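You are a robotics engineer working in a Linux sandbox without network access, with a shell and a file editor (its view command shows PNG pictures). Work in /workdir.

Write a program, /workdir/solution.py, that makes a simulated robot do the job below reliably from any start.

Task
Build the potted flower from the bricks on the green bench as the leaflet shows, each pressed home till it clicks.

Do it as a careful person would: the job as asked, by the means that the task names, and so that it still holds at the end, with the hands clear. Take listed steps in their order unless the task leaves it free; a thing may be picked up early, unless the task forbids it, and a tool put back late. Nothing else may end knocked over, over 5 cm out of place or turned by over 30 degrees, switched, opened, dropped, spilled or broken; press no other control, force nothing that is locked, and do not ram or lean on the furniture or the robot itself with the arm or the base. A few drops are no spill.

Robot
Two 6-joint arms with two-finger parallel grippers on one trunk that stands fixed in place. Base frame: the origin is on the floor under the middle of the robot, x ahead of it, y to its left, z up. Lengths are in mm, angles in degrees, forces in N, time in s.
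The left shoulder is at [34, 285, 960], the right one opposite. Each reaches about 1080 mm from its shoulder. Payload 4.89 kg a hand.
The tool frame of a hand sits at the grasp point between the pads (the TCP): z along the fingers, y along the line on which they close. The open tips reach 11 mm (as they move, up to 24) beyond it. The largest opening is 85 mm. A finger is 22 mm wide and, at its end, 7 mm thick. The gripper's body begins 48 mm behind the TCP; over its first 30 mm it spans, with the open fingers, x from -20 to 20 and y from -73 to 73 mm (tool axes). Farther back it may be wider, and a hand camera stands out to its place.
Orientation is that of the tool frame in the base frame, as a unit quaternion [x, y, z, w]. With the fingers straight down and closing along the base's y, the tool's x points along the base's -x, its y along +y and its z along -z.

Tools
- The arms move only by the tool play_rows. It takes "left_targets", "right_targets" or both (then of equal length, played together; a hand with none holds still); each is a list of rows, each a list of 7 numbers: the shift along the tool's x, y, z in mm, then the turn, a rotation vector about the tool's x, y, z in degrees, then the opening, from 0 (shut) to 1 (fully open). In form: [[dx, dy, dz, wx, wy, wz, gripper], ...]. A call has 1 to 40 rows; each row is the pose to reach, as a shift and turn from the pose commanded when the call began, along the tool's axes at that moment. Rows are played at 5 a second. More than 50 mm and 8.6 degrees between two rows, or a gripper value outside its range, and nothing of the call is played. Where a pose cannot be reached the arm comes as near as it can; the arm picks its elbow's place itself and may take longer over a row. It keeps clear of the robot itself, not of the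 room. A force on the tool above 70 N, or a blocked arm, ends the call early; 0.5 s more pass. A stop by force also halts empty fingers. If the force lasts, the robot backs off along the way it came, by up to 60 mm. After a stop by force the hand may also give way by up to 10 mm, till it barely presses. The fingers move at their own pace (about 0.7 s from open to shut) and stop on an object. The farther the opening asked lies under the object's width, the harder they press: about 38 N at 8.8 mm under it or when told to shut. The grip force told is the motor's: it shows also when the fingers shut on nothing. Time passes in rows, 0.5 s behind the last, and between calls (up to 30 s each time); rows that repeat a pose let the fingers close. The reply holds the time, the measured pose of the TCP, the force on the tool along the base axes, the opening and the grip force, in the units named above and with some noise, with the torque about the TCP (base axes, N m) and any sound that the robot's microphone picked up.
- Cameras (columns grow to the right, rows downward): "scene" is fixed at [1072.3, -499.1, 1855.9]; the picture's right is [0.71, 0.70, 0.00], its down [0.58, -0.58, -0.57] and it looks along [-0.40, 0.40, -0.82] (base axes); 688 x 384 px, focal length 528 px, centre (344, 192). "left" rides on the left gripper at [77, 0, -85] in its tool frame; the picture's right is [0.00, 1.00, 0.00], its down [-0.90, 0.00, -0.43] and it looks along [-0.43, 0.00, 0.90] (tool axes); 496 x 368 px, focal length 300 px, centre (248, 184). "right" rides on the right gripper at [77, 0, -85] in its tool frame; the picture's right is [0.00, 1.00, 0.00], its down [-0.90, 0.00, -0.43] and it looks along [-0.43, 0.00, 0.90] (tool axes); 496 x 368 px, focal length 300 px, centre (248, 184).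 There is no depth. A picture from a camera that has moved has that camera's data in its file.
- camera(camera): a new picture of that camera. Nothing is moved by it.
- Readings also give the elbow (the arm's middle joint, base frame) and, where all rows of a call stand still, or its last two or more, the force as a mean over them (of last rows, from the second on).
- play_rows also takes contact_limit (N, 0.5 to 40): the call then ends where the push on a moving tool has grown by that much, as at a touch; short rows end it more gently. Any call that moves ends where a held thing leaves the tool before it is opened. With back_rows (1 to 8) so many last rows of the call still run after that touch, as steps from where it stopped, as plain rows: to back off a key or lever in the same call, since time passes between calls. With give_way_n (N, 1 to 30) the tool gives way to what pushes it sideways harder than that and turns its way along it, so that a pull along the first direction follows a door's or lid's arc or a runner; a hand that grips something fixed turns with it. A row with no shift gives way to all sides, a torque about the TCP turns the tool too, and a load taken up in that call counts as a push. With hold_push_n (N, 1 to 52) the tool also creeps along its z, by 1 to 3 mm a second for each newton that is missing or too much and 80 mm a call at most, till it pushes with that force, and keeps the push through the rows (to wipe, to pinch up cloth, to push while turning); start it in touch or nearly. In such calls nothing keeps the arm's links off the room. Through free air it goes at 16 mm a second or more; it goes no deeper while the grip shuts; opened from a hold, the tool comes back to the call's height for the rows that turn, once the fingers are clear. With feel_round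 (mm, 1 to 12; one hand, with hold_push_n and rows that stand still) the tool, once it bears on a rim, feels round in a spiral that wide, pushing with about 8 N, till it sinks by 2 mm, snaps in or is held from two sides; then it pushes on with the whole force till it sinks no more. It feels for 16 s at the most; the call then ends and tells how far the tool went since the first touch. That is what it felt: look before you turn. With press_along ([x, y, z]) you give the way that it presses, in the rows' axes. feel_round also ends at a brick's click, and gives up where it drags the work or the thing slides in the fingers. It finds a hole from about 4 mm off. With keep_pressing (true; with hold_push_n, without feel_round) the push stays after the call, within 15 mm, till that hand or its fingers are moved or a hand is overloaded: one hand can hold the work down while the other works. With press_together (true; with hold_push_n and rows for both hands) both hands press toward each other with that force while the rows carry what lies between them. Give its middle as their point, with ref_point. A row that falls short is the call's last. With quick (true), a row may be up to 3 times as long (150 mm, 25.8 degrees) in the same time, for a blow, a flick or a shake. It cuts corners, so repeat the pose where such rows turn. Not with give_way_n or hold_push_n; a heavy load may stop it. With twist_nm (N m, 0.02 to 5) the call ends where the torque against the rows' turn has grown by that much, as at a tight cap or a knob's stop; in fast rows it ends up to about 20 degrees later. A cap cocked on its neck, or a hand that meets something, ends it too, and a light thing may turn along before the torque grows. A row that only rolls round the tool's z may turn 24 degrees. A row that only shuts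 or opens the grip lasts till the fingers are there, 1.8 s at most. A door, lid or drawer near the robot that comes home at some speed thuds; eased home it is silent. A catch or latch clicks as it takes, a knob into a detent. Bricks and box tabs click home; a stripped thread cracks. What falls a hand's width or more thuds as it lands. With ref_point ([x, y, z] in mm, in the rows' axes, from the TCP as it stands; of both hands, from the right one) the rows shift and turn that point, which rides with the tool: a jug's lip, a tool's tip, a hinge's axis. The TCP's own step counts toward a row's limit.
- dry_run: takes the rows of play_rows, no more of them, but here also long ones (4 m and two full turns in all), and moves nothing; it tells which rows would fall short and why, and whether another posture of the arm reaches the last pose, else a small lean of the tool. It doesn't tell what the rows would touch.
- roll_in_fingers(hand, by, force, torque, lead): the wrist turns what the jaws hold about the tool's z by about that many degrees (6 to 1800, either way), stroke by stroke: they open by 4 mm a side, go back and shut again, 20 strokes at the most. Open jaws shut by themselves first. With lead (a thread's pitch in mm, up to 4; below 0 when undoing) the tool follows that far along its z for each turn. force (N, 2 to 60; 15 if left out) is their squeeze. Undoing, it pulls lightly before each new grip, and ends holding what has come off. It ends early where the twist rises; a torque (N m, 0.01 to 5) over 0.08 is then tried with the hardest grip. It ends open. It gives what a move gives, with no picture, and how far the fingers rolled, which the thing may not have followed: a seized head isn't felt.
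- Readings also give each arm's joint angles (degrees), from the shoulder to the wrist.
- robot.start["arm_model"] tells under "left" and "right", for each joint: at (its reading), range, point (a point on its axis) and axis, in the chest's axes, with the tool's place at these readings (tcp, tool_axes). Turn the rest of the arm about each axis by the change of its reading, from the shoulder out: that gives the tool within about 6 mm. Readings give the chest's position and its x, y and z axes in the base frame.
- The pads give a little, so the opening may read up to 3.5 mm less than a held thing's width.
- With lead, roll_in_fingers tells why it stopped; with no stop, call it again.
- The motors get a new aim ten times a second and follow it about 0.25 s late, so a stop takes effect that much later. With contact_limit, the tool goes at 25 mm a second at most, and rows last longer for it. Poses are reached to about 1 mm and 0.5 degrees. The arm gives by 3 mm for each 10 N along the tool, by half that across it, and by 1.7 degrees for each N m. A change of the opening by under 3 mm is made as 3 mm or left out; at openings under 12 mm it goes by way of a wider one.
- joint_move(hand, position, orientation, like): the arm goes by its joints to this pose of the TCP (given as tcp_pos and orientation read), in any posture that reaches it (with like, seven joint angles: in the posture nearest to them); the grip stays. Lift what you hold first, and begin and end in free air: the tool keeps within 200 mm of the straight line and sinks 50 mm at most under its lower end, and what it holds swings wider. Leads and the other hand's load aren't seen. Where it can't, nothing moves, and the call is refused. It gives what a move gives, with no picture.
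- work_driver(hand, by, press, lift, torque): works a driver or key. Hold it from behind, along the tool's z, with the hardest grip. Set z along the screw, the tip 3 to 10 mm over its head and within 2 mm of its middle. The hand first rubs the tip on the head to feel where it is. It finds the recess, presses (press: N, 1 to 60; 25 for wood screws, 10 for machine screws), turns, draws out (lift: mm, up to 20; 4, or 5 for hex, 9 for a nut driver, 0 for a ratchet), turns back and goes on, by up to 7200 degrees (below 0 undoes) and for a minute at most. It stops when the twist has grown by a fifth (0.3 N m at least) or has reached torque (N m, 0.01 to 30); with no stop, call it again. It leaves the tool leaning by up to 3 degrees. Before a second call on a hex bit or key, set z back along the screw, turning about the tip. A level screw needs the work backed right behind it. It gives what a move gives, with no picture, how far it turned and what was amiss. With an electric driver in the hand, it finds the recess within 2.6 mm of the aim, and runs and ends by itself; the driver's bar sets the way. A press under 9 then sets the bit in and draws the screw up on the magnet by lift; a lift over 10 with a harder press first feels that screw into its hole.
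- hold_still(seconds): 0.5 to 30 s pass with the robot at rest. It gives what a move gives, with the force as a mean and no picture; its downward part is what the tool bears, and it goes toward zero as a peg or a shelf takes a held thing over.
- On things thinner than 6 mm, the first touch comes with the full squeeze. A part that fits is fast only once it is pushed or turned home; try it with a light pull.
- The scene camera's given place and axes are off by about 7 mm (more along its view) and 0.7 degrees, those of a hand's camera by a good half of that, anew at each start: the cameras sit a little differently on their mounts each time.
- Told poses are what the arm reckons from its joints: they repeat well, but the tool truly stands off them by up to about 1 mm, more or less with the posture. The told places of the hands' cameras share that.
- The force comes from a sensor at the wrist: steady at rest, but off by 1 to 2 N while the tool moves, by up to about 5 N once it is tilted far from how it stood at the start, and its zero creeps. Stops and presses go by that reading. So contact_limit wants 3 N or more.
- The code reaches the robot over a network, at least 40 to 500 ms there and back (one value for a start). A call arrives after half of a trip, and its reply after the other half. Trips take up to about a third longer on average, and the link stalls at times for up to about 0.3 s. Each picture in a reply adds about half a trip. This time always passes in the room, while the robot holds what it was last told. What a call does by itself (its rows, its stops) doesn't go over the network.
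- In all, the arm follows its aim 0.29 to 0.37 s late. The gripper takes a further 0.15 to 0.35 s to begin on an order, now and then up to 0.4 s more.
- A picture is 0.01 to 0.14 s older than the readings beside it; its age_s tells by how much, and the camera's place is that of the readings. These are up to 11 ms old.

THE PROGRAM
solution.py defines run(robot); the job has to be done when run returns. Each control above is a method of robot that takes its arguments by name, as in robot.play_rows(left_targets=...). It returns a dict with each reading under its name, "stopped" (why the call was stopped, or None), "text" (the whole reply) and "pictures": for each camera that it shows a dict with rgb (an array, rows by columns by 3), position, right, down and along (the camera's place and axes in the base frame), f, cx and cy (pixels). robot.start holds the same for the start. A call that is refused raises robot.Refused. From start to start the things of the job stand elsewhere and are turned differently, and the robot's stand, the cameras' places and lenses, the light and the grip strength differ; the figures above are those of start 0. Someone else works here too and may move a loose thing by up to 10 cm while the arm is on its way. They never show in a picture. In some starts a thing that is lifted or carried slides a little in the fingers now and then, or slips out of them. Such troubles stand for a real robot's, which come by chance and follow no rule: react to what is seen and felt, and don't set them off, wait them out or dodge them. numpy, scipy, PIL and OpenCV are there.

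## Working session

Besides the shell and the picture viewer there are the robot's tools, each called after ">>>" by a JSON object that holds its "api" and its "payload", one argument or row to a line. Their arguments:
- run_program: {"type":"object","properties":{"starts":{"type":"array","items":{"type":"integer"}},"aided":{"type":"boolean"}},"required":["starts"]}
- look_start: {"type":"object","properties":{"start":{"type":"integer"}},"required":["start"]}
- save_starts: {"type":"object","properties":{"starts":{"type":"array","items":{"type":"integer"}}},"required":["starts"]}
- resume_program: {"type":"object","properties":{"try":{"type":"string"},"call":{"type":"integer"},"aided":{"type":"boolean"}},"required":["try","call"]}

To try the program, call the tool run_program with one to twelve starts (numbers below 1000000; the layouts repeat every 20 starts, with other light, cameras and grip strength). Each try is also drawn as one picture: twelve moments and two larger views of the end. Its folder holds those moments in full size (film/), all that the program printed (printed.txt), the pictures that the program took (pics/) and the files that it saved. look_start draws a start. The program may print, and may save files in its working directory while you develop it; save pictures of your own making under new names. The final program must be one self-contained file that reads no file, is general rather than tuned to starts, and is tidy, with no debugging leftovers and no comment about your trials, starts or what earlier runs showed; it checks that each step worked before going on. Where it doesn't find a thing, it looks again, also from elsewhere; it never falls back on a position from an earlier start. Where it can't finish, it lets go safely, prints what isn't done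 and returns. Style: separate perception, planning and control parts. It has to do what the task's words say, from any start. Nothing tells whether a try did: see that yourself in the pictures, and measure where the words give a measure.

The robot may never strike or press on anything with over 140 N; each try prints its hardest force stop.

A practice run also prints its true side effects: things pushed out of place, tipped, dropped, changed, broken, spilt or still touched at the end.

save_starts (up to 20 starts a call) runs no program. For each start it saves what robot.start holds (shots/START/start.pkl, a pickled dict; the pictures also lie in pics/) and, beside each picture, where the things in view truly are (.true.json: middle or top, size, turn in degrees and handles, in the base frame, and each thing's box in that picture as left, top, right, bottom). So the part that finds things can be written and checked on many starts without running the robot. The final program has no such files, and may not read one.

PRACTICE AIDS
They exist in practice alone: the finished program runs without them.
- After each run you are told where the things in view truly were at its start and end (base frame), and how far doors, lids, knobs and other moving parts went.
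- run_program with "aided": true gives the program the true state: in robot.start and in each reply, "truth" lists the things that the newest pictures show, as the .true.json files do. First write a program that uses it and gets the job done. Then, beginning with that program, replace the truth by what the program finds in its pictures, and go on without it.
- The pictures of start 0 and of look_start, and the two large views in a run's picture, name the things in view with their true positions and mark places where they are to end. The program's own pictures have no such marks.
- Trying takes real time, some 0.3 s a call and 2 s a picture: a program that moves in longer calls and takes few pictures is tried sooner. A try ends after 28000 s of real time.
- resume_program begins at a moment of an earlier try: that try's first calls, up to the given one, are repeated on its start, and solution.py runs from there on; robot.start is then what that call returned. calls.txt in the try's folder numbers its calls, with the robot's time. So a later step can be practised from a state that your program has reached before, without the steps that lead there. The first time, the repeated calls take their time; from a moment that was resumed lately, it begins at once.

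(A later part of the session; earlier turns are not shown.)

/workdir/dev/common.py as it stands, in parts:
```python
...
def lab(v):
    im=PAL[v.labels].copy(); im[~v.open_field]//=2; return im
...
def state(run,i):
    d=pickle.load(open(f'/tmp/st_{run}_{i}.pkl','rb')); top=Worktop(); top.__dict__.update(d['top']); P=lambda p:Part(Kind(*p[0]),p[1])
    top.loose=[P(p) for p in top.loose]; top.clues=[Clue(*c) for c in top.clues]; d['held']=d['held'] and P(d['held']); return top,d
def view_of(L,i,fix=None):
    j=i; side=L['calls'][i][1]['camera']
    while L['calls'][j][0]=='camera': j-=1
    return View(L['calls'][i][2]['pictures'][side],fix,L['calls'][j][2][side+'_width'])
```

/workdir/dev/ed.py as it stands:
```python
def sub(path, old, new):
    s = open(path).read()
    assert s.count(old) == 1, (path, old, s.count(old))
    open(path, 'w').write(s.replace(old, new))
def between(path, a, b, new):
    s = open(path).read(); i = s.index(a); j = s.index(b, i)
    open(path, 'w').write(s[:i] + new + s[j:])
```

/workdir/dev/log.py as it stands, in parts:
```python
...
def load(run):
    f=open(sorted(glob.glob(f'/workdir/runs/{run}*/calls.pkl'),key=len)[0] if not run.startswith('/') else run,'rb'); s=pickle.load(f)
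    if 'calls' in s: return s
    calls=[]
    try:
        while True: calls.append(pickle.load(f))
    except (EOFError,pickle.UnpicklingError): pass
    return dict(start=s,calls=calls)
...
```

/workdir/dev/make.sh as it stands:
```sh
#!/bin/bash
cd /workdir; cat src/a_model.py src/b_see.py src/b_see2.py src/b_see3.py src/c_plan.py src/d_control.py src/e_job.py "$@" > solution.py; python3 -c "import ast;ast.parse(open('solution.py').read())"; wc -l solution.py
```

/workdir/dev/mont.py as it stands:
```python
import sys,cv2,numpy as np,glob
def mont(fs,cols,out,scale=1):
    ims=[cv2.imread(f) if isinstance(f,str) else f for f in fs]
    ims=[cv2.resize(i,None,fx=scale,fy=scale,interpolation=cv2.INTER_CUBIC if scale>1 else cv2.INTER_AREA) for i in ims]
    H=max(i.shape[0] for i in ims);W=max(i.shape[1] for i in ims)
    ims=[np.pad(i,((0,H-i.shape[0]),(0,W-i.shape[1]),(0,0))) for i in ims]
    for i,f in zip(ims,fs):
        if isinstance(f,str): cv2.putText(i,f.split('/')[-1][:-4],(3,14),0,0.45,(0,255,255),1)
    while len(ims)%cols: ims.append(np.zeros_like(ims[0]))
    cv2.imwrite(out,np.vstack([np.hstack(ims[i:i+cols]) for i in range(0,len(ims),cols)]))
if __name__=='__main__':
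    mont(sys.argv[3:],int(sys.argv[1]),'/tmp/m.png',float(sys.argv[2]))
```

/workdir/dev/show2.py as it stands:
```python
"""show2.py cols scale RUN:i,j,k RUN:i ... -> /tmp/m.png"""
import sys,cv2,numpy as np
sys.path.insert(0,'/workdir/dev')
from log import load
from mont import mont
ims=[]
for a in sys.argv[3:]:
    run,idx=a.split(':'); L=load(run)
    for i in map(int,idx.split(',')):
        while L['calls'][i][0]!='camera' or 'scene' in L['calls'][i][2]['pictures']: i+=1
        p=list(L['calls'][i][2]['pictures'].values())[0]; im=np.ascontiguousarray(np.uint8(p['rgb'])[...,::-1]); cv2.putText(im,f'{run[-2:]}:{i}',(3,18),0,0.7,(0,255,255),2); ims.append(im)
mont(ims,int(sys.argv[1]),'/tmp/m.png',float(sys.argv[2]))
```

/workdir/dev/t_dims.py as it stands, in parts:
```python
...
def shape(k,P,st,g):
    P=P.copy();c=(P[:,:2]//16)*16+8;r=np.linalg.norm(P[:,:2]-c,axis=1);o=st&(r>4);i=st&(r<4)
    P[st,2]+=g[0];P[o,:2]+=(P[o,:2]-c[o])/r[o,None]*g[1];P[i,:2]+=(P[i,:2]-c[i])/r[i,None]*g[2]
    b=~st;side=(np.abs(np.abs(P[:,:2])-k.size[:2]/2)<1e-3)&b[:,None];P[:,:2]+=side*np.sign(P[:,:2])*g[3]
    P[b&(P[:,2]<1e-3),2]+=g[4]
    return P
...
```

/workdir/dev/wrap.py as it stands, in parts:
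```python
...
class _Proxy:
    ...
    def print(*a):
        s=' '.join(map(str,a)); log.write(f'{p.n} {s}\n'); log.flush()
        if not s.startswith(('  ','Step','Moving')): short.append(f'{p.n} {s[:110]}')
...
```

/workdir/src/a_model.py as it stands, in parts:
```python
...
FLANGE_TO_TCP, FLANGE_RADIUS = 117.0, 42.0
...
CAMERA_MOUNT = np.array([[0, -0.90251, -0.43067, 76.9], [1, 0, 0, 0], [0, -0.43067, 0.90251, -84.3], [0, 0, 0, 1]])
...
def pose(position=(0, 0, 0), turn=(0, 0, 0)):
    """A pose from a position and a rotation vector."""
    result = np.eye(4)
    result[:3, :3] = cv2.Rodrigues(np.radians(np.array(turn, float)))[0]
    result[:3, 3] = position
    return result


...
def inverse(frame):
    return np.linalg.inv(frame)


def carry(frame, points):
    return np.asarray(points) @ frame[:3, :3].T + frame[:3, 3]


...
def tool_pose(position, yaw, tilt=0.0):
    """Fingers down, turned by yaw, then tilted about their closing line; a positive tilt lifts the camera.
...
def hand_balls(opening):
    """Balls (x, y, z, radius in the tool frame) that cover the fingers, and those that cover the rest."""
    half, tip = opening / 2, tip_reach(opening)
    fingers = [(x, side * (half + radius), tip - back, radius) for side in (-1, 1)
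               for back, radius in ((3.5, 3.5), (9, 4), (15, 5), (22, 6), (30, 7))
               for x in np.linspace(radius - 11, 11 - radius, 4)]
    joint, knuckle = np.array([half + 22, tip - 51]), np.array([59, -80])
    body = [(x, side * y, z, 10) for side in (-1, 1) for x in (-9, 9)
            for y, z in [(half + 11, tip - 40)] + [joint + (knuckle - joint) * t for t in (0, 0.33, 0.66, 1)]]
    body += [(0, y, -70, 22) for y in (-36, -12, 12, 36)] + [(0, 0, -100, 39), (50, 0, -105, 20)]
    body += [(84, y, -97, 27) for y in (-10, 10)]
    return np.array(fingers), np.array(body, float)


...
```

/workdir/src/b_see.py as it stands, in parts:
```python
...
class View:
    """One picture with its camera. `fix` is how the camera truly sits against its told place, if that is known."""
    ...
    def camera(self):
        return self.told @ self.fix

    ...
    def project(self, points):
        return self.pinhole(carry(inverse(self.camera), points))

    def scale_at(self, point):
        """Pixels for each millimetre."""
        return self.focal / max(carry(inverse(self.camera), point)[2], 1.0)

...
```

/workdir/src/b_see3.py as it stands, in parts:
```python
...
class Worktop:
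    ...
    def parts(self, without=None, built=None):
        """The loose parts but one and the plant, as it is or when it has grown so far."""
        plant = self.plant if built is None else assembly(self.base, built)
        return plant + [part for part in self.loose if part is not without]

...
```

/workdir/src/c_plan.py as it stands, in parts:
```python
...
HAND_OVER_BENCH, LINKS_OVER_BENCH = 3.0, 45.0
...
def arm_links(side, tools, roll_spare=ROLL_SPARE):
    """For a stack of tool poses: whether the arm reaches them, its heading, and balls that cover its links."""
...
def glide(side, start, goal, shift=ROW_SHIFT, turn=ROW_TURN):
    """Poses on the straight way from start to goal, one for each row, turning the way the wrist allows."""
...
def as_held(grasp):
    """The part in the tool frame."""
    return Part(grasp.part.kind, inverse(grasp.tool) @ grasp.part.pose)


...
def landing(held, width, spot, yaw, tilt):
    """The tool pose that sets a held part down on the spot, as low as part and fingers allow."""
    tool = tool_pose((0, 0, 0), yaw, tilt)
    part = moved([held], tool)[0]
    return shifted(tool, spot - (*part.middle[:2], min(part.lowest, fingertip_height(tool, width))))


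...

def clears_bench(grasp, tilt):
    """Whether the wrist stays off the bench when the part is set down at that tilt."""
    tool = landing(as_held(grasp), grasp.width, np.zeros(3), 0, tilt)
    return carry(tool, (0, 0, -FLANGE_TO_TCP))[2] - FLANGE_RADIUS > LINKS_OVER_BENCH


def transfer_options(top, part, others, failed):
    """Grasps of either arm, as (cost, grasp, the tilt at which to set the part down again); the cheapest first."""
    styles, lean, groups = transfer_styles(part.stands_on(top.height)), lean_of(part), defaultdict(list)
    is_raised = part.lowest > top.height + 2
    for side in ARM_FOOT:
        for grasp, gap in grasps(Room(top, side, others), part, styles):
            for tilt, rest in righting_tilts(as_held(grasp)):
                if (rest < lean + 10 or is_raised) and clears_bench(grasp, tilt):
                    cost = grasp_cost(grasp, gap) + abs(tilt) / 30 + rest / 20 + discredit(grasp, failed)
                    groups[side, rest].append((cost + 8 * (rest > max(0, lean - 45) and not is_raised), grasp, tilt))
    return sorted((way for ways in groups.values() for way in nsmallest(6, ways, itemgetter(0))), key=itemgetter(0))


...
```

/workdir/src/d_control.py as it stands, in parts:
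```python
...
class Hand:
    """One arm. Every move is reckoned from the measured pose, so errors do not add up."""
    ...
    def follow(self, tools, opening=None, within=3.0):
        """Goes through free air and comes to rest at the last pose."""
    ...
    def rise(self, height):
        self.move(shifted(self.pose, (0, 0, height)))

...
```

```bash
cd /workdir && python3 dev/log.py 021_start24 122 160 | cut -c1-210; python3 dev/log.py 021_start24 266 292 | cut -c1-210
```

```text
122 t348 play r n26 g76  p[448.6  30.  815.1] (44, 55) F[-0.2 -3.9 -1.2] w76.3  
123 camera right
124 t352 play r n5 g76  p[449.7  29.2 783.7] (44, 55) F[-0.1 -3.9 -1.1] w76.3  
125 t354 play r n3 g76  p[449.5  29.4 785.2] (44, 55) F[-0.3 -4.  -1.3] w76.3  
126 t357 play r n13 g76 {'contact_limit': 5.0} p[449.9  30.4 764.6] (44, 55) F[ 0.  -3.6 -1.4] w76.3  stopped in row 11 (right hand): the force on the tool changed by as mu
127 t359 hold r n1 g0 {'seconds': 1.0} p[449.9  30.3 764.8] (44, 55) F[-0.1 -3.8 -1.5] w76.3  
128 t361 play r n5 g76  p[449.8  30.2 794.6] (44, 55) F[-0.4 -4.2 -2.2] w76.3  
129 t365 play r n12 g85  p[ 525.4   45.3 1020. ] (75, 0) F[ 0.1  0.3 -0.2] w85.2  
130 camera right
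131 t369 play r n8 g85  p[445.5  44.4 855.3] (80, 0) F[0.7 0.  0.5] w85.2  
132 camera right
133 t377 play r n24 g85  p[447.6  43.8 852.1] (-79, -20) F[ 0.4 -0.8  1.1] w85.2  
134 t380 play r n8 g85  p[448.4  43.3 851.5] (-120, -25) F[-0.1 -1.7  0.2] w85.2  
135 camera right
136 t385 play r n14 g85  p[423.7  36.7 856.4] (-40, -25) F[-0.1  0.3  2. ] w85.2  
137 camera right
138 t394 play r n19 g85  p[ 944.6 -272.   851.2] (-40, 0) F[-0.3 -0.5  0.4] w85.2  
139 camera right
140 t398 play r n11 g85  p[ 738.2 -488.8  851.1] (-40, 0) F[0.  0.  0.5] w85.2  
141 camera right
142 t402 play r n9 g85  p[ 847.4 -675.2  849.9] (-40, 0) F[ 0.1 -0.2  0.1] w85.2  
143 camera right
144 t408 play r n17 g85  p[ 859.4 -755.1  851.6] (60, -25) F[0.3 1.  0.7] w85.2  
145 camera right
146 t414 play r n24 g85  p[ 850.3 -744.1  851.2] (-96, -9) F[ 0.1 -0.4  0.3] w85.2  
147 t418 play r n14 g85  p[ 844.8 -737.5  850.9] (-180, 0) F[ 0.3 -0.2  0.1] w85.2  
148 camera right
149 t423 play r n12 g85  p[ 879.6 -719.6  851.6] (-120, -25) F[-0.3 -1.7 -0.4] w85.2  
150 camera right
151 t428 play r n15 g85  p[ 595.  -990.2  851.1] (-113, 1) F[-0.6  5.2  1.7] w85.2  stopped in row 14 (right hand): the force on the tool passed its limit
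152 t430 hold r n1 g0 {'seconds': 1.0} p[ 596.1 -989.6  850.4] (-115, 1) F[1.1 4.4 1.8] w85.7  
153 t432 play r n5 g85  p[ 596.  -989.9  880.4] (-115, 1) F[ 0.2  0.2 -0.1] w85.2  
154 t439 play r n26 g85  p[ 661.8  -89.5 1002.3] (45, 0) F[ 0.3 -0.6  0.1] w85.2  
155 t441 play r n6 g85  p[ 675.2   45.1 1020.4] (67, 0) F[ 0.1 -0.1  0.3] w85.2  
156 camera right
157 t450 play r n24 g84  p[474.7  30.6 847. ] (-90, -26) F[ 0.1 -1.4  1.3] w85.2  
158 t452 play r n6 g84  p[444.1  27.4 817.9] (-116, -30) F[ 0.1 -1.7  0.2] w85.2  
159 camera right
266 t771 play r n10 g76  p[434.   14.4 815.6] (45, -45) F[0.8 1.1 0.9] w76.8  
267 camera right
268 t775 play r n5 g76  p[433.4  13.7 785. ] (45, -45) F[0.3 1.4 1.2] w76.3  
269 t778 play r n13 g76 {'contact_limit': 5.0} p[433.4  13.7 757.6] (44, -45) F[0.8 1.5 2.6] w76.8  stopped in row 13 (right hand): the force on the tool changed by as mu
270 t780 play r n3 g76  p[433.4  13.9 760.7] (44, -45) F[0.6 1.2 0.6] w76.8  
271 t782 play r n3 g0  p[433.5  13.9 760.6] (44, -45) F[0.4 1.5 0.3] w63.6  
272 camera right
273 t785 play r n3 g0  p[433.4  13.6 767.8] (44, -45) F[0.4 1.5 0. ] w63.6  
274 camera right
275 t788 play r n16 g0 {'contact_limit': 5.0} p[433.8  14.1 760.6] (44, -45) F[0.4 1.6 2. ] w63.6  stopped in row 6 (right hand): the force on the tool changed by as muc
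276 t789 play r n1 g0 {'hold_push_n': 6.0, 'press_along': [0.7089705651612956, 0.0005356694919234628, 0.7052378682352991]} p[433.8  14.  760.6] (44, -45) F[0.6 1.8 4.1] w63.6  
277 t791 play r n4 g0  p[433.4  14.6 769.4] (44, -45) F[0.5 1.  0.1] w63.6  
278 camera right
279 t794 play r n3 g0  p[433.6  14.5 776.1] (44, -45) F[ 0.2  1.4 -0.1] w63.6  
280 camera right
281 t796 play r n3 g0  p[433.4  14.2 789.5] (44, -45) F[0.5 1.3 0.1] w63.6  
282 camera right
283 t799 play r n5 g0  p[433.5  14.5 819.3] (44, -45) F[0.3 1.4 0.1] w63.6  
284 t804 play r n18 g0  p[ 435.6 -217.3  796.6] (88, 45) F[ 0.3 -2.1  0.9] w63.6  
285 camera right
286 t809 play r n14 g0 {'contact_limit': 5.0} p[ 436.3 -218.   759.2] (88, 45) F[-0.2 -2.4  0.8] w63.6  
287 t811 play r n3 g76  p[ 436.2 -218.   759.2] (88, 45) F[-0.3 -2.2  0.6] w76.1 thud 
288 t814 play r n6 g76  p[ 435.7 -218.2  814.4] (88, 45) F[ 0.3 -2.   0.2] w76.1  
289 camera right
290 t818 play r n11 g85  p[ 373.9 -255.1  929.8] (-243, 0) F[ 0.5  0.1 -0.5] w84.7  
291 camera right
```

```bash
cd /workdir && awk '$1>=440 && $1<=560' runs/021_start26/log.txt | cut -c1-120; python3 dev/log.py 021_start26 495 556 | cut -c1-210
```

```text
440 Trouble: DROPPED red 2x2 brick slot 12 back 20.
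441 The red 2x2 brick has slipped out of the fingers.
441    [745. -79. 936.]
455 Trouble: the red 2x2 brick is not as it was.
457 Moving the red 2x2 brick to where it is easier to take.
457    9.6 right (-45, 0, 0, 0) [821. -81. 753.] [-0. -0. -1.] [666.  66. 770.] [-214.   45.]
459 Trouble: the red 2x2 brick is not as it was.
477    touch [-0.1 -0.1  2. ]
477    first 2.0
479    end -0.1 [-0.2]
482    confirm True [0.97 1.   1.   0.96] 0.2
482 Step 9: the red 2x2 brick is pressed home.
495    touch [-0.5  0.5  4.3]
498    touch [ 0.1 -0.3  3.3]
498    first 3.3
503    end -2.4 [-2.6]
506    confirm True [0.93 1.   1.   0.98] 0.7
506 Step 10: the red 2x4 brick is pressed home.
547 Trouble: the white 2x2 tile met something above its slot.
552    stick [0.67 0.68 0.37]
554    stick [0.69 0.67 0.3 ]
495 t1091 play r n3 g0  p[714.6 -85.5 910.8] (10, 0) F[-0.8  0.6 -0.7] w31.6  
496 t1093 play r n3 g0  p[714.6 -85.3 910.7] (11, 0) F[-1.6  0.6 -0.8] w31.6  
497 t1094 play r n4 g0 {'contact_limit': 4} p[714.6 -85.4 908. ] (10, 0) F[-0.9  0.3  0. ] w31.6  stopped in row 4 (right hand): the force on the tool changed by as muc
498 t1097 play r n6 g0 {'hold_push_n': 8} p[714.6 -85.3 907.9] (10, 0) F[-2.2 -1.1  9.4] w31.6  
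499 t1099 play r n6 g0 {'hold_push_n': 14} p[714.5 -85.2 907.7] (10, 0) F[-1.4 -1.6 13.1] w31.6  
500 t1101 play r n6 g0 {'hold_push_n': 21} p[714.6 -85.4 907.3] (10, 0) F[-1.9 -0.3 20.4] w31.6  
501 t1103 play r n6 g0 {'hold_push_n': 30} p[714.9 -85.3 902.1] (10, -1) F[-1.9 -1.1 27.2] w31.6 click 
502 t1105 play r n6 g0 {'hold_push_n': 1} p[715.1 -84.9 902.3] (10, 0) F[-0.7  0.   0.5] w31.6  
503 t1107 play r n3 g44  p[715.1 -85.  902.3] (10, 0) F[-0.9  0.1  0.3] w43.7  
504 t1110 play r n6 g44  p[713.8 -85.4 959.3] (10, 0) F[-0.8  0.3 -1.1] w43.7  
505 camera right
506 t1117 play r n26 g44  p[810.9 -78.4 897.8] (-194, 0) F[-1.5 -0.1  0.1] w43.7  
507 t1119 play r n7 g44  p[814.8 -80.4 819.4] (-184, 0) F[-1.2  0.4 -0.1] w43.7  
508 camera right
509 t1122 play r n5 g44  p[814.7 -80.6 789.9] (-183, 0) F[-1.2  0.6  3.9] w43.7  
510 t1123 play r n3 g44  p[814.6 -80.6 789.6] (-184, 0) F[1.2 0.2 6. ] w43.7 pop 
511 t1126 play r n13 g44 {'contact_limit': 5.0} p[814.2 -80.4 762. ] (-184, 0) F[-0.1  0.   1.4] w43.7  stopped in row 12 (right hand): the force on the tool changed by as mu
512 t1128 play r n3 g44  p[814.2 -80.6 764. ] (-184, 0) F[-0.8  0.3 -0.2] w43.7  
513 t1130 play r n3 g0  p[814.2 -80.6 764. ] (-184, 0) F[-1.   0.4 -0.4] w31.6  
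514 t1132 play r n5 g0  p[814.5 -80.8 794. ] (-184, 0) F[-1.  -0.2 -0.5] w31.6  
515 t1139 play r n29 g0  p[720.6 -85.8 947.1] (21, 0) F[-0.9  0.3 -0.8] w31.6  
516 t1140 play r n4 g0  p[714.1 -84.8 946.9] (10, 0) F[-0.5 -0.3 -0.7] w31.6  
517 camera right
518 t1146 play r n6 g0  p[ 674.3  -30.3 1019.5] (2, 0) F[-0.9  0.1 -0.7] w31.6  
519 camera right
520 t1151 play r n11 g0  p[ 674.5  -29.5 1019.3] (-57, 0) F[-0.3 -0.1 -0.8] w31.6  
521 camera right
522 t1157 play r n8 g0  p[ 525.6 -104.8 1019.5] (-56, 0) F[-0.6  0.9 -0.5] w31.6  
523 camera right
524 t1162 play r n9 g0  p[ 600.2 -255.2 1019.9] (-13, 0) F[-1.5  0.9 -0.5] w31.6  
525 camera right
526 t1167 play r n7 g0  p[ 674.1 -179.5  929.5] (-9, 0) F[-0.8  0.3 -0.3] w31.6  
527 camera right
528 t1173 play r n11 g0  p[ 750.1 -179.9 1019.2] (50, 0) F[-1.6  0.5 -0.4] w31.6  
529 camera right
530 t1178 play r n8 g0  p[ 600.8 -104.3 1020.4] (60, 0) F[-0.3  0.5 -0.3] w31.6  
531 camera right
532 t1184 play r n11 g0  p[ 600.2 -179.9 1019.8] (-246, 0) F[-0.9  0.7 -0.2] w31.6  
533 camera right
534 t1190 play r n8 g0  p[ 749.8 -104.2 1019.8] (-245, 0) F[-1.  -0.3 -0.3] w31.6  
535 camera right
536 t1195 play r n7 g0  p[824.5 -30.4 929.4] (-243, 0) F[-1.2  0.  -0.3] w31.6  
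537 camera right
538 t1203 play r n23 g0  p[825.3 -30.3 929.5] (-36, 0) F[-1.2  0.3 -0.3] w31.6  
539 t1205 play r n6 g0  p[825.3 -30.3 929.4] (-63, 0) F[-0.8  0.2 -0.4] w31.6  
540 camera right
541 t1212 play r n13 g0  p[ 674.9  120.2 1019.6] (11, 0) F[-1.  -0.2 -0.8] w31.6  
542 camera right
543 t1218 play r n9 g0  p[693.3 -88.3 948.3] (9, 0) F[-0.3  0.3  0. ] w31.6  
544 camera right
545 t1221 play r n3 g0  p[693.8 -86.7 947.5] (9, 0) F[-0.3 -0.3 -0.3] w31.6  
546 t1224 play r n9 g0 {'contact_limit': 5.0} p[694.8 -86.8 926. ] (9, 0) F[-1.1  0.3  0.8] w31.6  stopped in row 9 (right hand): the force on the tool changed by as muc
547 t1226 hold r n1 g0 {'seconds': 1.0} p[694.8 -86.8 926. ] (9, 0) F[-0.6  0.1  0.4] w31.6  
548 camera right
549 camera right
550 t1229 play r n3 g0  p[694.8 -86.8 932.7] (9, 0) F[-0.9 -0.2 -0.6] w31.6  
551 camera right
552 t1232 play r n3 g0  p[694.8 -86.8 945.6] (9, 0) F[-1.2  0.3 -0.6] w31.6  
553 camera right
554 t1236 play r n11 g0  p[825.8 -15.4 794.9] (-2, 0) F[-1.2 -0.1 -0.1] w31.6 thud 
555 camera right
```

```bash
cd /workdir && python3 dev/show2.py 4 0.8 021_start24:109,123,132,137,139,141,143,145,148,150,267,285 021_start26:505,508,517,519 && cp /tmp/m.png /tmp/m1.png; python3 - <<'E'
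import sys; sys.path.insert(0,'/workdir/dev')
from log import load
L=load('021_start26')
for i in (505,508,517,519,521):
    print(i,[(t['name'][:14],t['centre'],t['yaw'],t['tilt']) for t in L['calls'][i][2]['truth'] if t['name'][0] in 'bwr' and 'black' not in t['name']])
for i in (507,509,510,511): print(L['calls'][i][2]['right_torque'],L['calls'][i][2]['right_contact_force'])
E
```

```text
505 [('blue base plat', [713.0, -85.0, 745.0], -169.0, 0), ('red two-by-fou', [714.0, -85.0, 886.0], -170.0, 0), ('red two-by-two', [745.0, -79.0, 867.0], -169.0, 0), ('red two-by-two', [683.0, -91.0, 867.0], 10.0, 0), ('red two-by-fou', [714.0, -85.0, 848.0], 10.0, 0), ('white two-by-t', [815.0, -80.0, 743.0], 86.0, 0)]
508 [('blue base plat', [713.0, -85.0, 745.0], -169.0, 0), ('red two-by-fou', [714.0, -85.0, 886.0], -170.0, 0), ('red two-by-two', [745.0, -79.0, 867.0], -169.0, 0), ('red two-by-two', [683.0, -91.0, 867.0], 10.0, 0), ('red two-by-fou', [714.0, -85.0, 848.0], 10.0, 0), ('white two-by-t', [815.0, -80.0, 743.0], 86.0, 0)]
517 [('blue base plat', [693.0, -87.0, 745.0], -171.0, 0), ('red two-by-fou', [751.0, -80.0, 870.0], -171.0, 60), ('red two-by-two', [750.0, -80.0, 833.0], -171.0, 61), ('red two-by-two', [719.0, -85.0, 888.0], 9.0, 61), ('red two-by-fou', [718.0, -85.0, 851.0], 9.0, 61), ('white two-by-t', [713.0, -85.0, 926.0], -79.0, 0)]
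519 [('blue base plat', [693.0, -87.0, 745.0], -171.0, 0), ('red two-by-fou', [751.0, -80.0, 870.0], -171.0, 60), ('red two-by-two', [750.0, -80.0, 833.0], -171.0, 61), ('red two-by-two', [719.0, -85.0, 888.0], 9.0, 61), ('red two-by-fou', [718.0, -85.0, 851.0], 9.0, 61), ('white two-by-t', [673.0, -30.0, 999.0], -88.0, 0)]
521 [('blue base plat', [693.0, -87.0, 745.0], -171.0, 0), ('red two-by-fou', [751.0, -80.0, 870.0], -171.0, 60), ('red two-by-two', [750.0, -80.0, 833.0], -171.0, 61), ('red two-by-two', [719.0, -85.0, 888.0], 9.0, 61), ('red two-by-fou', [718.0, -85.0, 851.0], 9.0, 61), ('white two-by-t', [674.0, -29.0, 999.0], -147.0, 0)]
[-0.07, -0.17, 0.0] [-1.2, 0.4, -0.1]
[-0.11, 0.05, -0.02] [-1.2, 0.6, 3.9]
[-0.09, 0.36, 0.0] [1.2, 0.2, 6.0]
[-0.05, -0.04, 0.0] [-0.1, 0.0, 1.4]
```

View /tmp/m1.png

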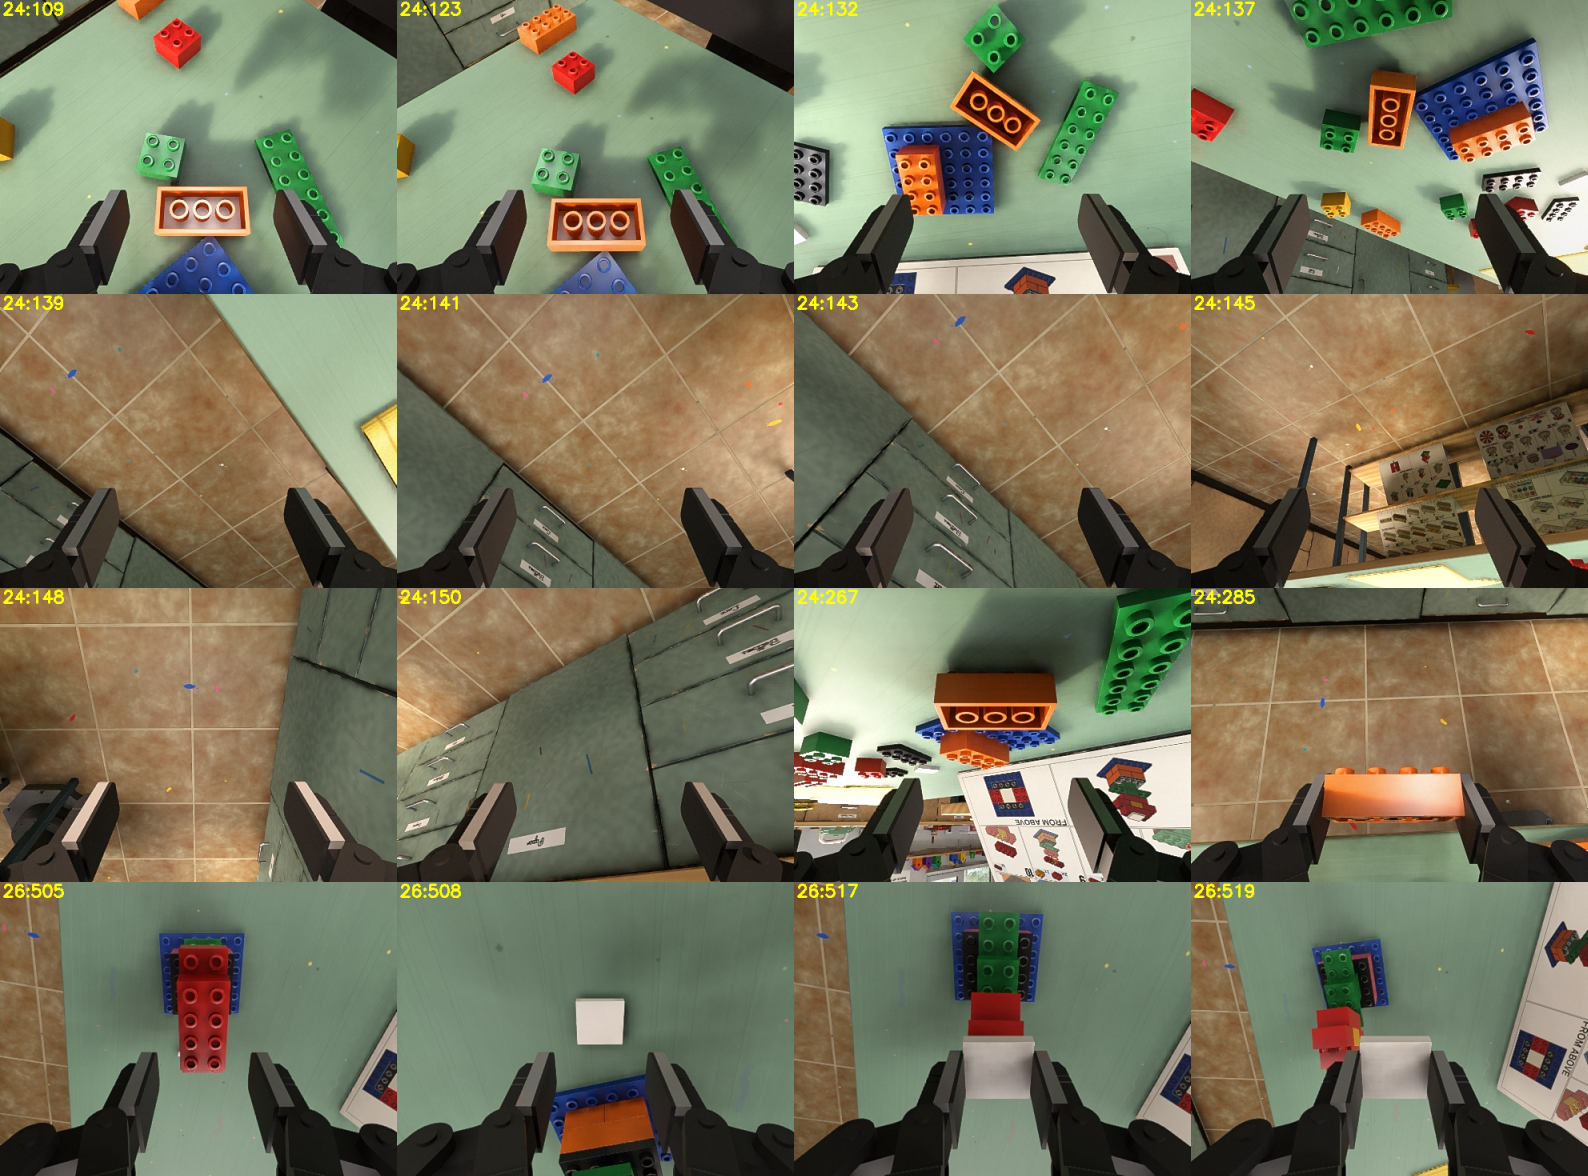

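```bash
cd /workdir && ls runs/021_start26/film | head -20; cat > dev/x_hand.py <<'E'

# ---- development logger: hand shape
def experiment(robot):
    R,Lh=Hand(robot,'right'),Hand(robot,'left')
    for h in (R,Lh): h.rise(max(0,1150-h.height))
    R.reading=Lh.reading
    Lh.follow(glide('left',Lh.pose,tool_pose((560,300,1230),0)),85)
    R.reading=Lh.reading
    R.follow(glide('right',R.pose,tool_pose((560,-60,1100),0)),44)
    Lh.reading=R.reading
    Lh.follow(glide('left',Lh.pose,tool_pose((560,200,1200),-90,-0)),85)
    for tilt in (-64,64):
        Lh.follow(glide('left',Lh.pose,tool_pose((560,170,1170),-90,tilt)),85)
        robot.camera(camera='left')
        if (Lh.pose@CAMERA_MOUNT)[1,2]<-0.7: break
    for yaw in (0,45,90,135,-45,-90):
        R.reading=Lh.reading
        R.follow(glide('right',R.pose,tool_pose((560,-60,1100),yaw)),44)
        Lh.reading=R.reading
        robot.camera(camera='left')
E
python3 - <<'E'
import sys; sys.path.insert(0,'/workdir/dev')
from common import *
for yaw in (-90,90):
  for t in (-64,64): print(yaw,t,(tool_pose((560,170,1170),yaw,t)@CAMERA_MOUNT)[:3,2:].T.round(2).tolist(), arm_links('left',tool_pose((560,170,1170),yaw,t)[None]).reached)
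E
```

```text
00_0s.png
01_76s.png
02_157s.png
03_313s.png
04_601s.png
05_916s.png
06_1132s.png
07_1555s.png
08_2134s.png
09_2776s.png
10_3086s.png
11_3538s.png
-90 -64 [[0.0, -1.0, -0.01], [560.0, 279.48, 1137.84]] [ True]
-90 64 [[-0.0, 0.62, -0.78], [560.0, 127.94, 1276.07]] [ True]
90 -64 [[0.0, 1.0, -0.01], [560.0, 60.52, 1137.84]] [ True]
90 64 [[-0.0, -0.62, -0.78], [560.0, 212.06, 1276.07]] [ True]
```

```bash
cd /workdir && cat > dev/x_hand.py <<'E'

# ---- development logger: hand shape
def experiment(robot):
    R,Lh=Hand(robot,'right'),Hand(robot,'left')
    def go(h,goal,opening):
        h.reading=robot.hold_still(seconds=0.5); h.follow(glide(h.side,h.pose,goal),opening)
    go(Lh,tool_pose((560,260,1200),0),85)
    go(R,tool_pose((560,-90,1080),0),44)
    go(Lh,tool_pose((560,120,1210),-90,-64),85)
    for yaw in (0,45,90,135,-45,-90):
        go(R,tool_pose((560,-90,1080),yaw),44)
        robot.camera(camera='left')
E
dev/make.sh dev/wrap.py dev/x_hand.py
```

```text
2476 solution.py
```

>>> {"api": "run_program", "payload": {
  "starts": [0],
  "aided": true
}}

```text
start 0: the program ran to its end; ended at 45 s after 25 calls; force stops 0; side effects: none; picture: runs/022_start0/film.png
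truly, at the start (base frame, mm): blue base plate middle [598.0, -29.0, 745.0], turned 171.0 degrees; orange two-by-four brick middle [569.0, 161.0, 752.0], turned -108.0 degrees; orange two-by-four brick middle [248.0, 155.0, 752.0], turned -85.0 degrees; orange two-by-four brick middle [636.0, 95.0, 752.0], turned 97.0 degrees; orange two-by-four brick middle [468.0, -115.0, 752.0], turned 131.0 degrees; black two-by-four building plate middle [650.0, -147.0, 745.0], turned 79.0 degrees; green two-by-two brick middle [358.0, -36.0, 752.0], turned 169.0 degrees; green two-by-six building plate middle [320.0, 111.0, 745.0], turned 61.0 degrees; green two-by-two brick middle [485.0, 57.0, 752.0], turned -179.0 degrees; red two-by-four brick middle [739.0, -33.0, 752.0], turned -75.0 degrees; yellow two-by-two brick middle [464.0, 0.0, 752.0], turned -8.0 degrees; red two-by-two brick middle [404.0, 107.0, 752.0], turned 178.0 degrees; red two-by-two brick middle [773.0, 81.0, 752.0], turned -105.0 degrees; red two-by-four brick middle [707.0, 124.0, 752.0], turned 77.0 degrees; white two-by-two building tile middle [783.0, -138.0, 743.0], turned -135.0 degrees; brick leaflet middle [529.0, 321.0, 873.0], turned 0.0 degrees
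truly, at the end (base frame, mm): blue base plate middle [598.0, -29.0, 745.0], turned 171.0 degrees; orange two-by-four brick middle [569.0, 161.0, 752.0], turned -108.0 degrees; orange two-by-four brick middle [636.0, 95.0, 752.0], turned 97.0 degrees; orange two-by-four brick middle [468.0, -115.0, 752.0], turned 131.0 degrees; black two-by-four building plate middle [650.0, -147.0, 745.0], turned 79.0 degrees; black two-by-four building plate middle [371.0, -128.0, 745.0], turned -107.0 degrees; green two-by-two brick middle [358.0, -36.0, 752.0], turned 169.0 degrees; green two-by-two brick middle [485.0, 57.0, 752.0], turned -179.0 degrees; red two-by-four brick middle [739.0, -33.0, 752.0], turned -75.0 degrees; yellow two-by-two brick middle [464.0, 0.0, 752.0], turned -8.0 degrees; red two-by-two brick middle [404.0, 107.0, 752.0], turned 178.0 degrees; red two-by-two brick middle [773.0, 81.0, 752.0], turned -105.0 degrees; red two-by-four brick middle [707.0, 124.0, 752.0], turned 77.0 degrees; white two-by-two building tile middle [783.0, -138.0, 743.0], turned -135.0 degrees; brick leaflet middle [529.0, 321.0, 873.0], turned 0.0 degrees

0 notes, 25 calls, 6 pics, cpu 1s, real 34s, rss 98MB
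```

```bash
cd /workdir && cat > dev/t_hand.py <<'E'
import sys; sys.path.insert(0,'/workdir/dev')
from common import *
from log import load
L=load('022_start0'); ims=[]
for i,c in enumerate(L['calls']):
    if c[0]=='camera':
        v=view_of(L,i); r=L['calls'][i-1][2]; T=pose(r['right_tcp_pos']); T[:3,:3]=Rotation.from_quat(r['right_orientation']).as_matrix()
        k=2; im=cv2.resize(np.uint8(np.clip((v.rgb[...,::-1]/255)**0.6*255,0,255)),None,fx=k,fy=k,interpolation=cv2.INTER_CUBIC)
        f,b=hand_balls(44); arm=arm_links('right',T[None]); cs=np.vstack([carry(T,np.vstack([f,b])[:,:3]),arm.centres[0]]); rs=np.concatenate([f[:,3],b[:,3],arm.radii])
        m=np.zeros(im.shape[:2],np.uint8)
        for c_,r_ in zip(cs,rs):
            if carry(inverse(v.camera),c_)[2]>60: cv2.circle(m,tuple(int(x) for x in v.project(c_)*k),int(r_*v.scale_at(c_)*k),1,-1)
        cont,_=cv2.findContours(m,cv2.RETR_LIST,cv2.CHAIN_APPROX_NONE); cv2.drawContours(im,cont,-1,(0,255,255),1)
        ims.append(im[:600,200:800])
mont(ims,3,'/tmp/m.png',0.9)
E
python3 dev/t_hand.py
```

```text
(no output)
```

View /tmp/m.png

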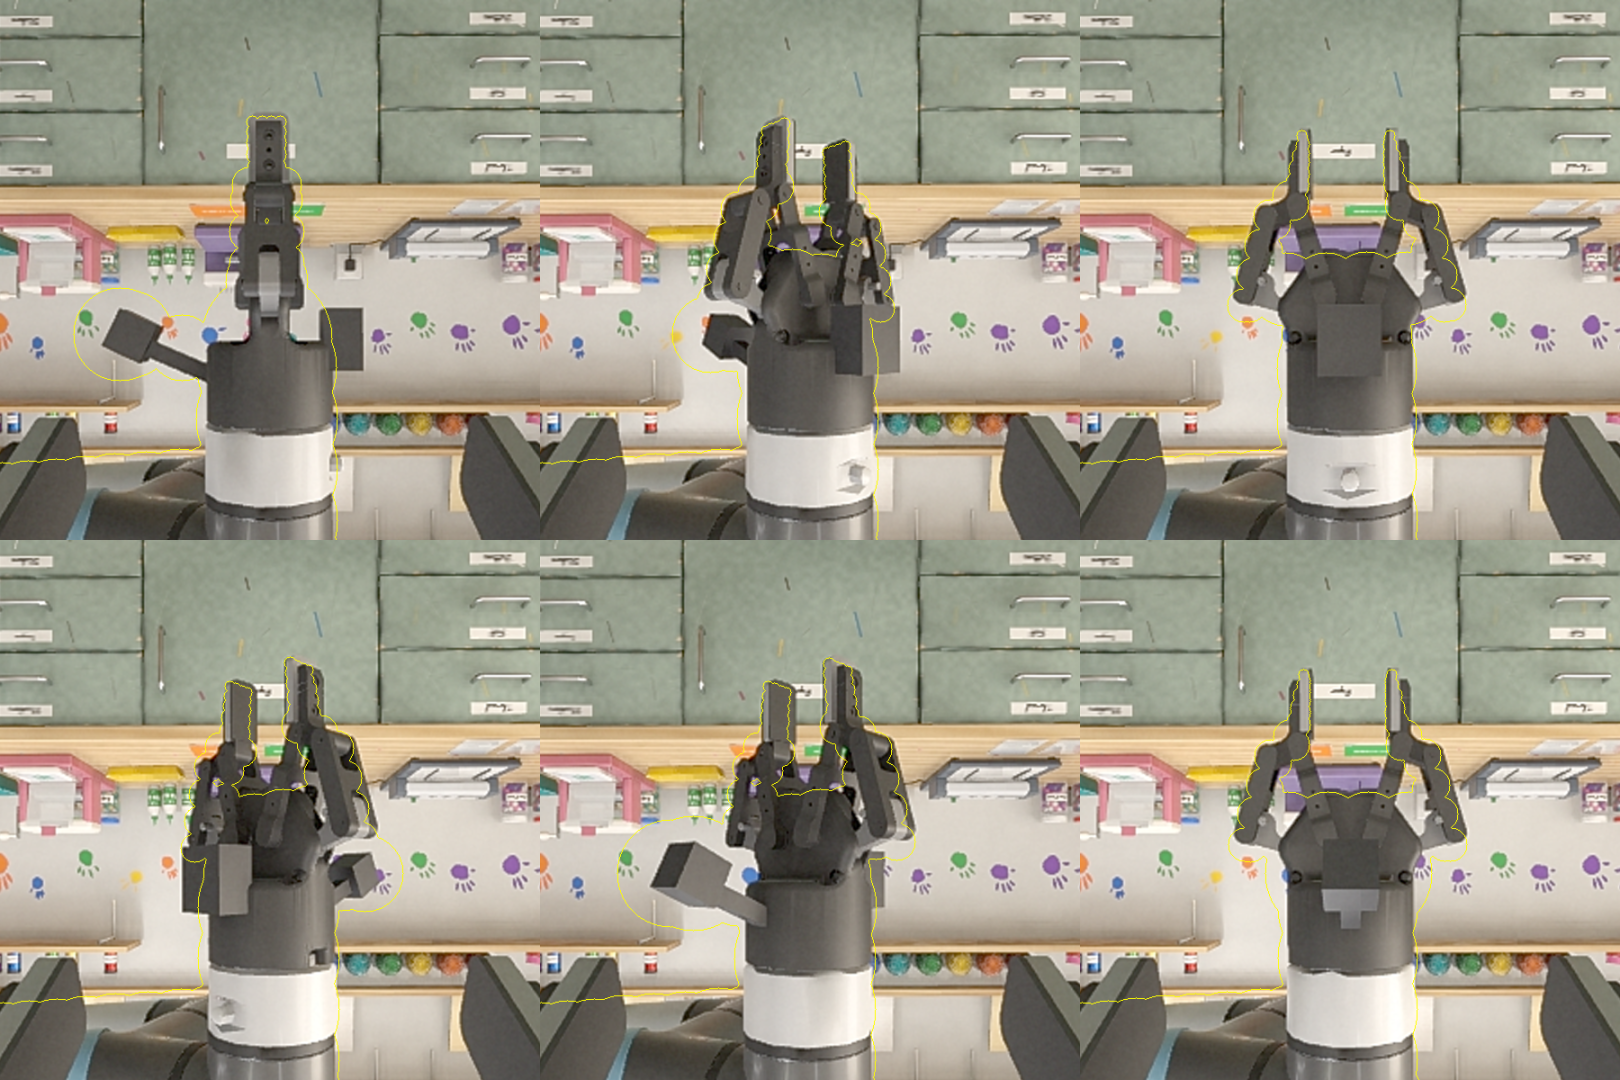

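```bash
cd /workdir && export OMP_NUM_THREADS=1; python3 - <<'E'
import sys; sys.path.insert(0,'dev')
from ed import sub,between
sub('src/a_model.py','''    body += [(84, y, -97, 27) for y in (-10, 10)]
''','''    body += [(84, y, -97, 27) for y in (-10, 10)] + [(-48, y, z, 12) for y in (-9, 9) for z in (-92, -113)]
''')
between('src/c_plan.py','def clears_bench(','def transfer_options(','''def clears_bench(grasp, tilt):
    """Whether the hand and the wrist stay off the bench when the part is set down at that tilt."""
    tool, body = landing(as_held(grasp), grasp.width, np.zeros(3), 0, tilt), hand_balls(round(grasp.opening))[1]
    return (carry(tool, (0, 0, -FLANGE_TO_TCP))[2] - FLANGE_RADIUS > LINKS_OVER_BENCH
            and (carry(tool, body[:, :3])[:, 2] - body[:, 3]).min() > HAND_OVER_BENCH)


''')
E
python3 dev/state.py 021_start24 31 108 138 266; cat > dev/t_map.py <<'E'
import sys; sys.path.insert(0,'/workdir/dev')
from common import *
from log import load
ims=[]
for stop in (31,108,138,266):
    top,d=state('021_start24',stop); im=np.uint8((top.bench_votes+3)*42); im=cv2.cvtColor(cv2.resize(im,None,fx=4,fy=4,interpolation=0),cv2.COLOR_GRAY2BGR)
    f=lambda p:(int((p[1]+1230)/15*4),int(p[0]/15*4))
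    for p in top.parts(): cv2.circle(im,f(p.middle),3,(0,0,255),-1)
    for c in top.clues: cv2.circle(im,f(c.spot),5,(255,0,0),1)
    cv2.circle(im,f((435,-218)),6,(0,255,0),1); ims.append(im)
L=load('021_start24'); sc=[c for c in L['calls'] if c[0]=='camera' and 'scene' in c[2]['pictures']][0][2]['pictures']['scene']['rgb']
ims.append(cv2.resize(np.uint8(sc)[...,::-1],ims[0].shape[1::-1])); ims.append(cv2.resize(lab(View([c for c in L['calls'] if c[0]=='camera' and 'scene' in c[2]['pictures']][0][2]['pictures']['scene'])),ims[0].shape[1::-1]))
mont(ims,2,'/tmp/m.png',1)
E
python3 dev/t_map.py
```

```text
end at 266
```

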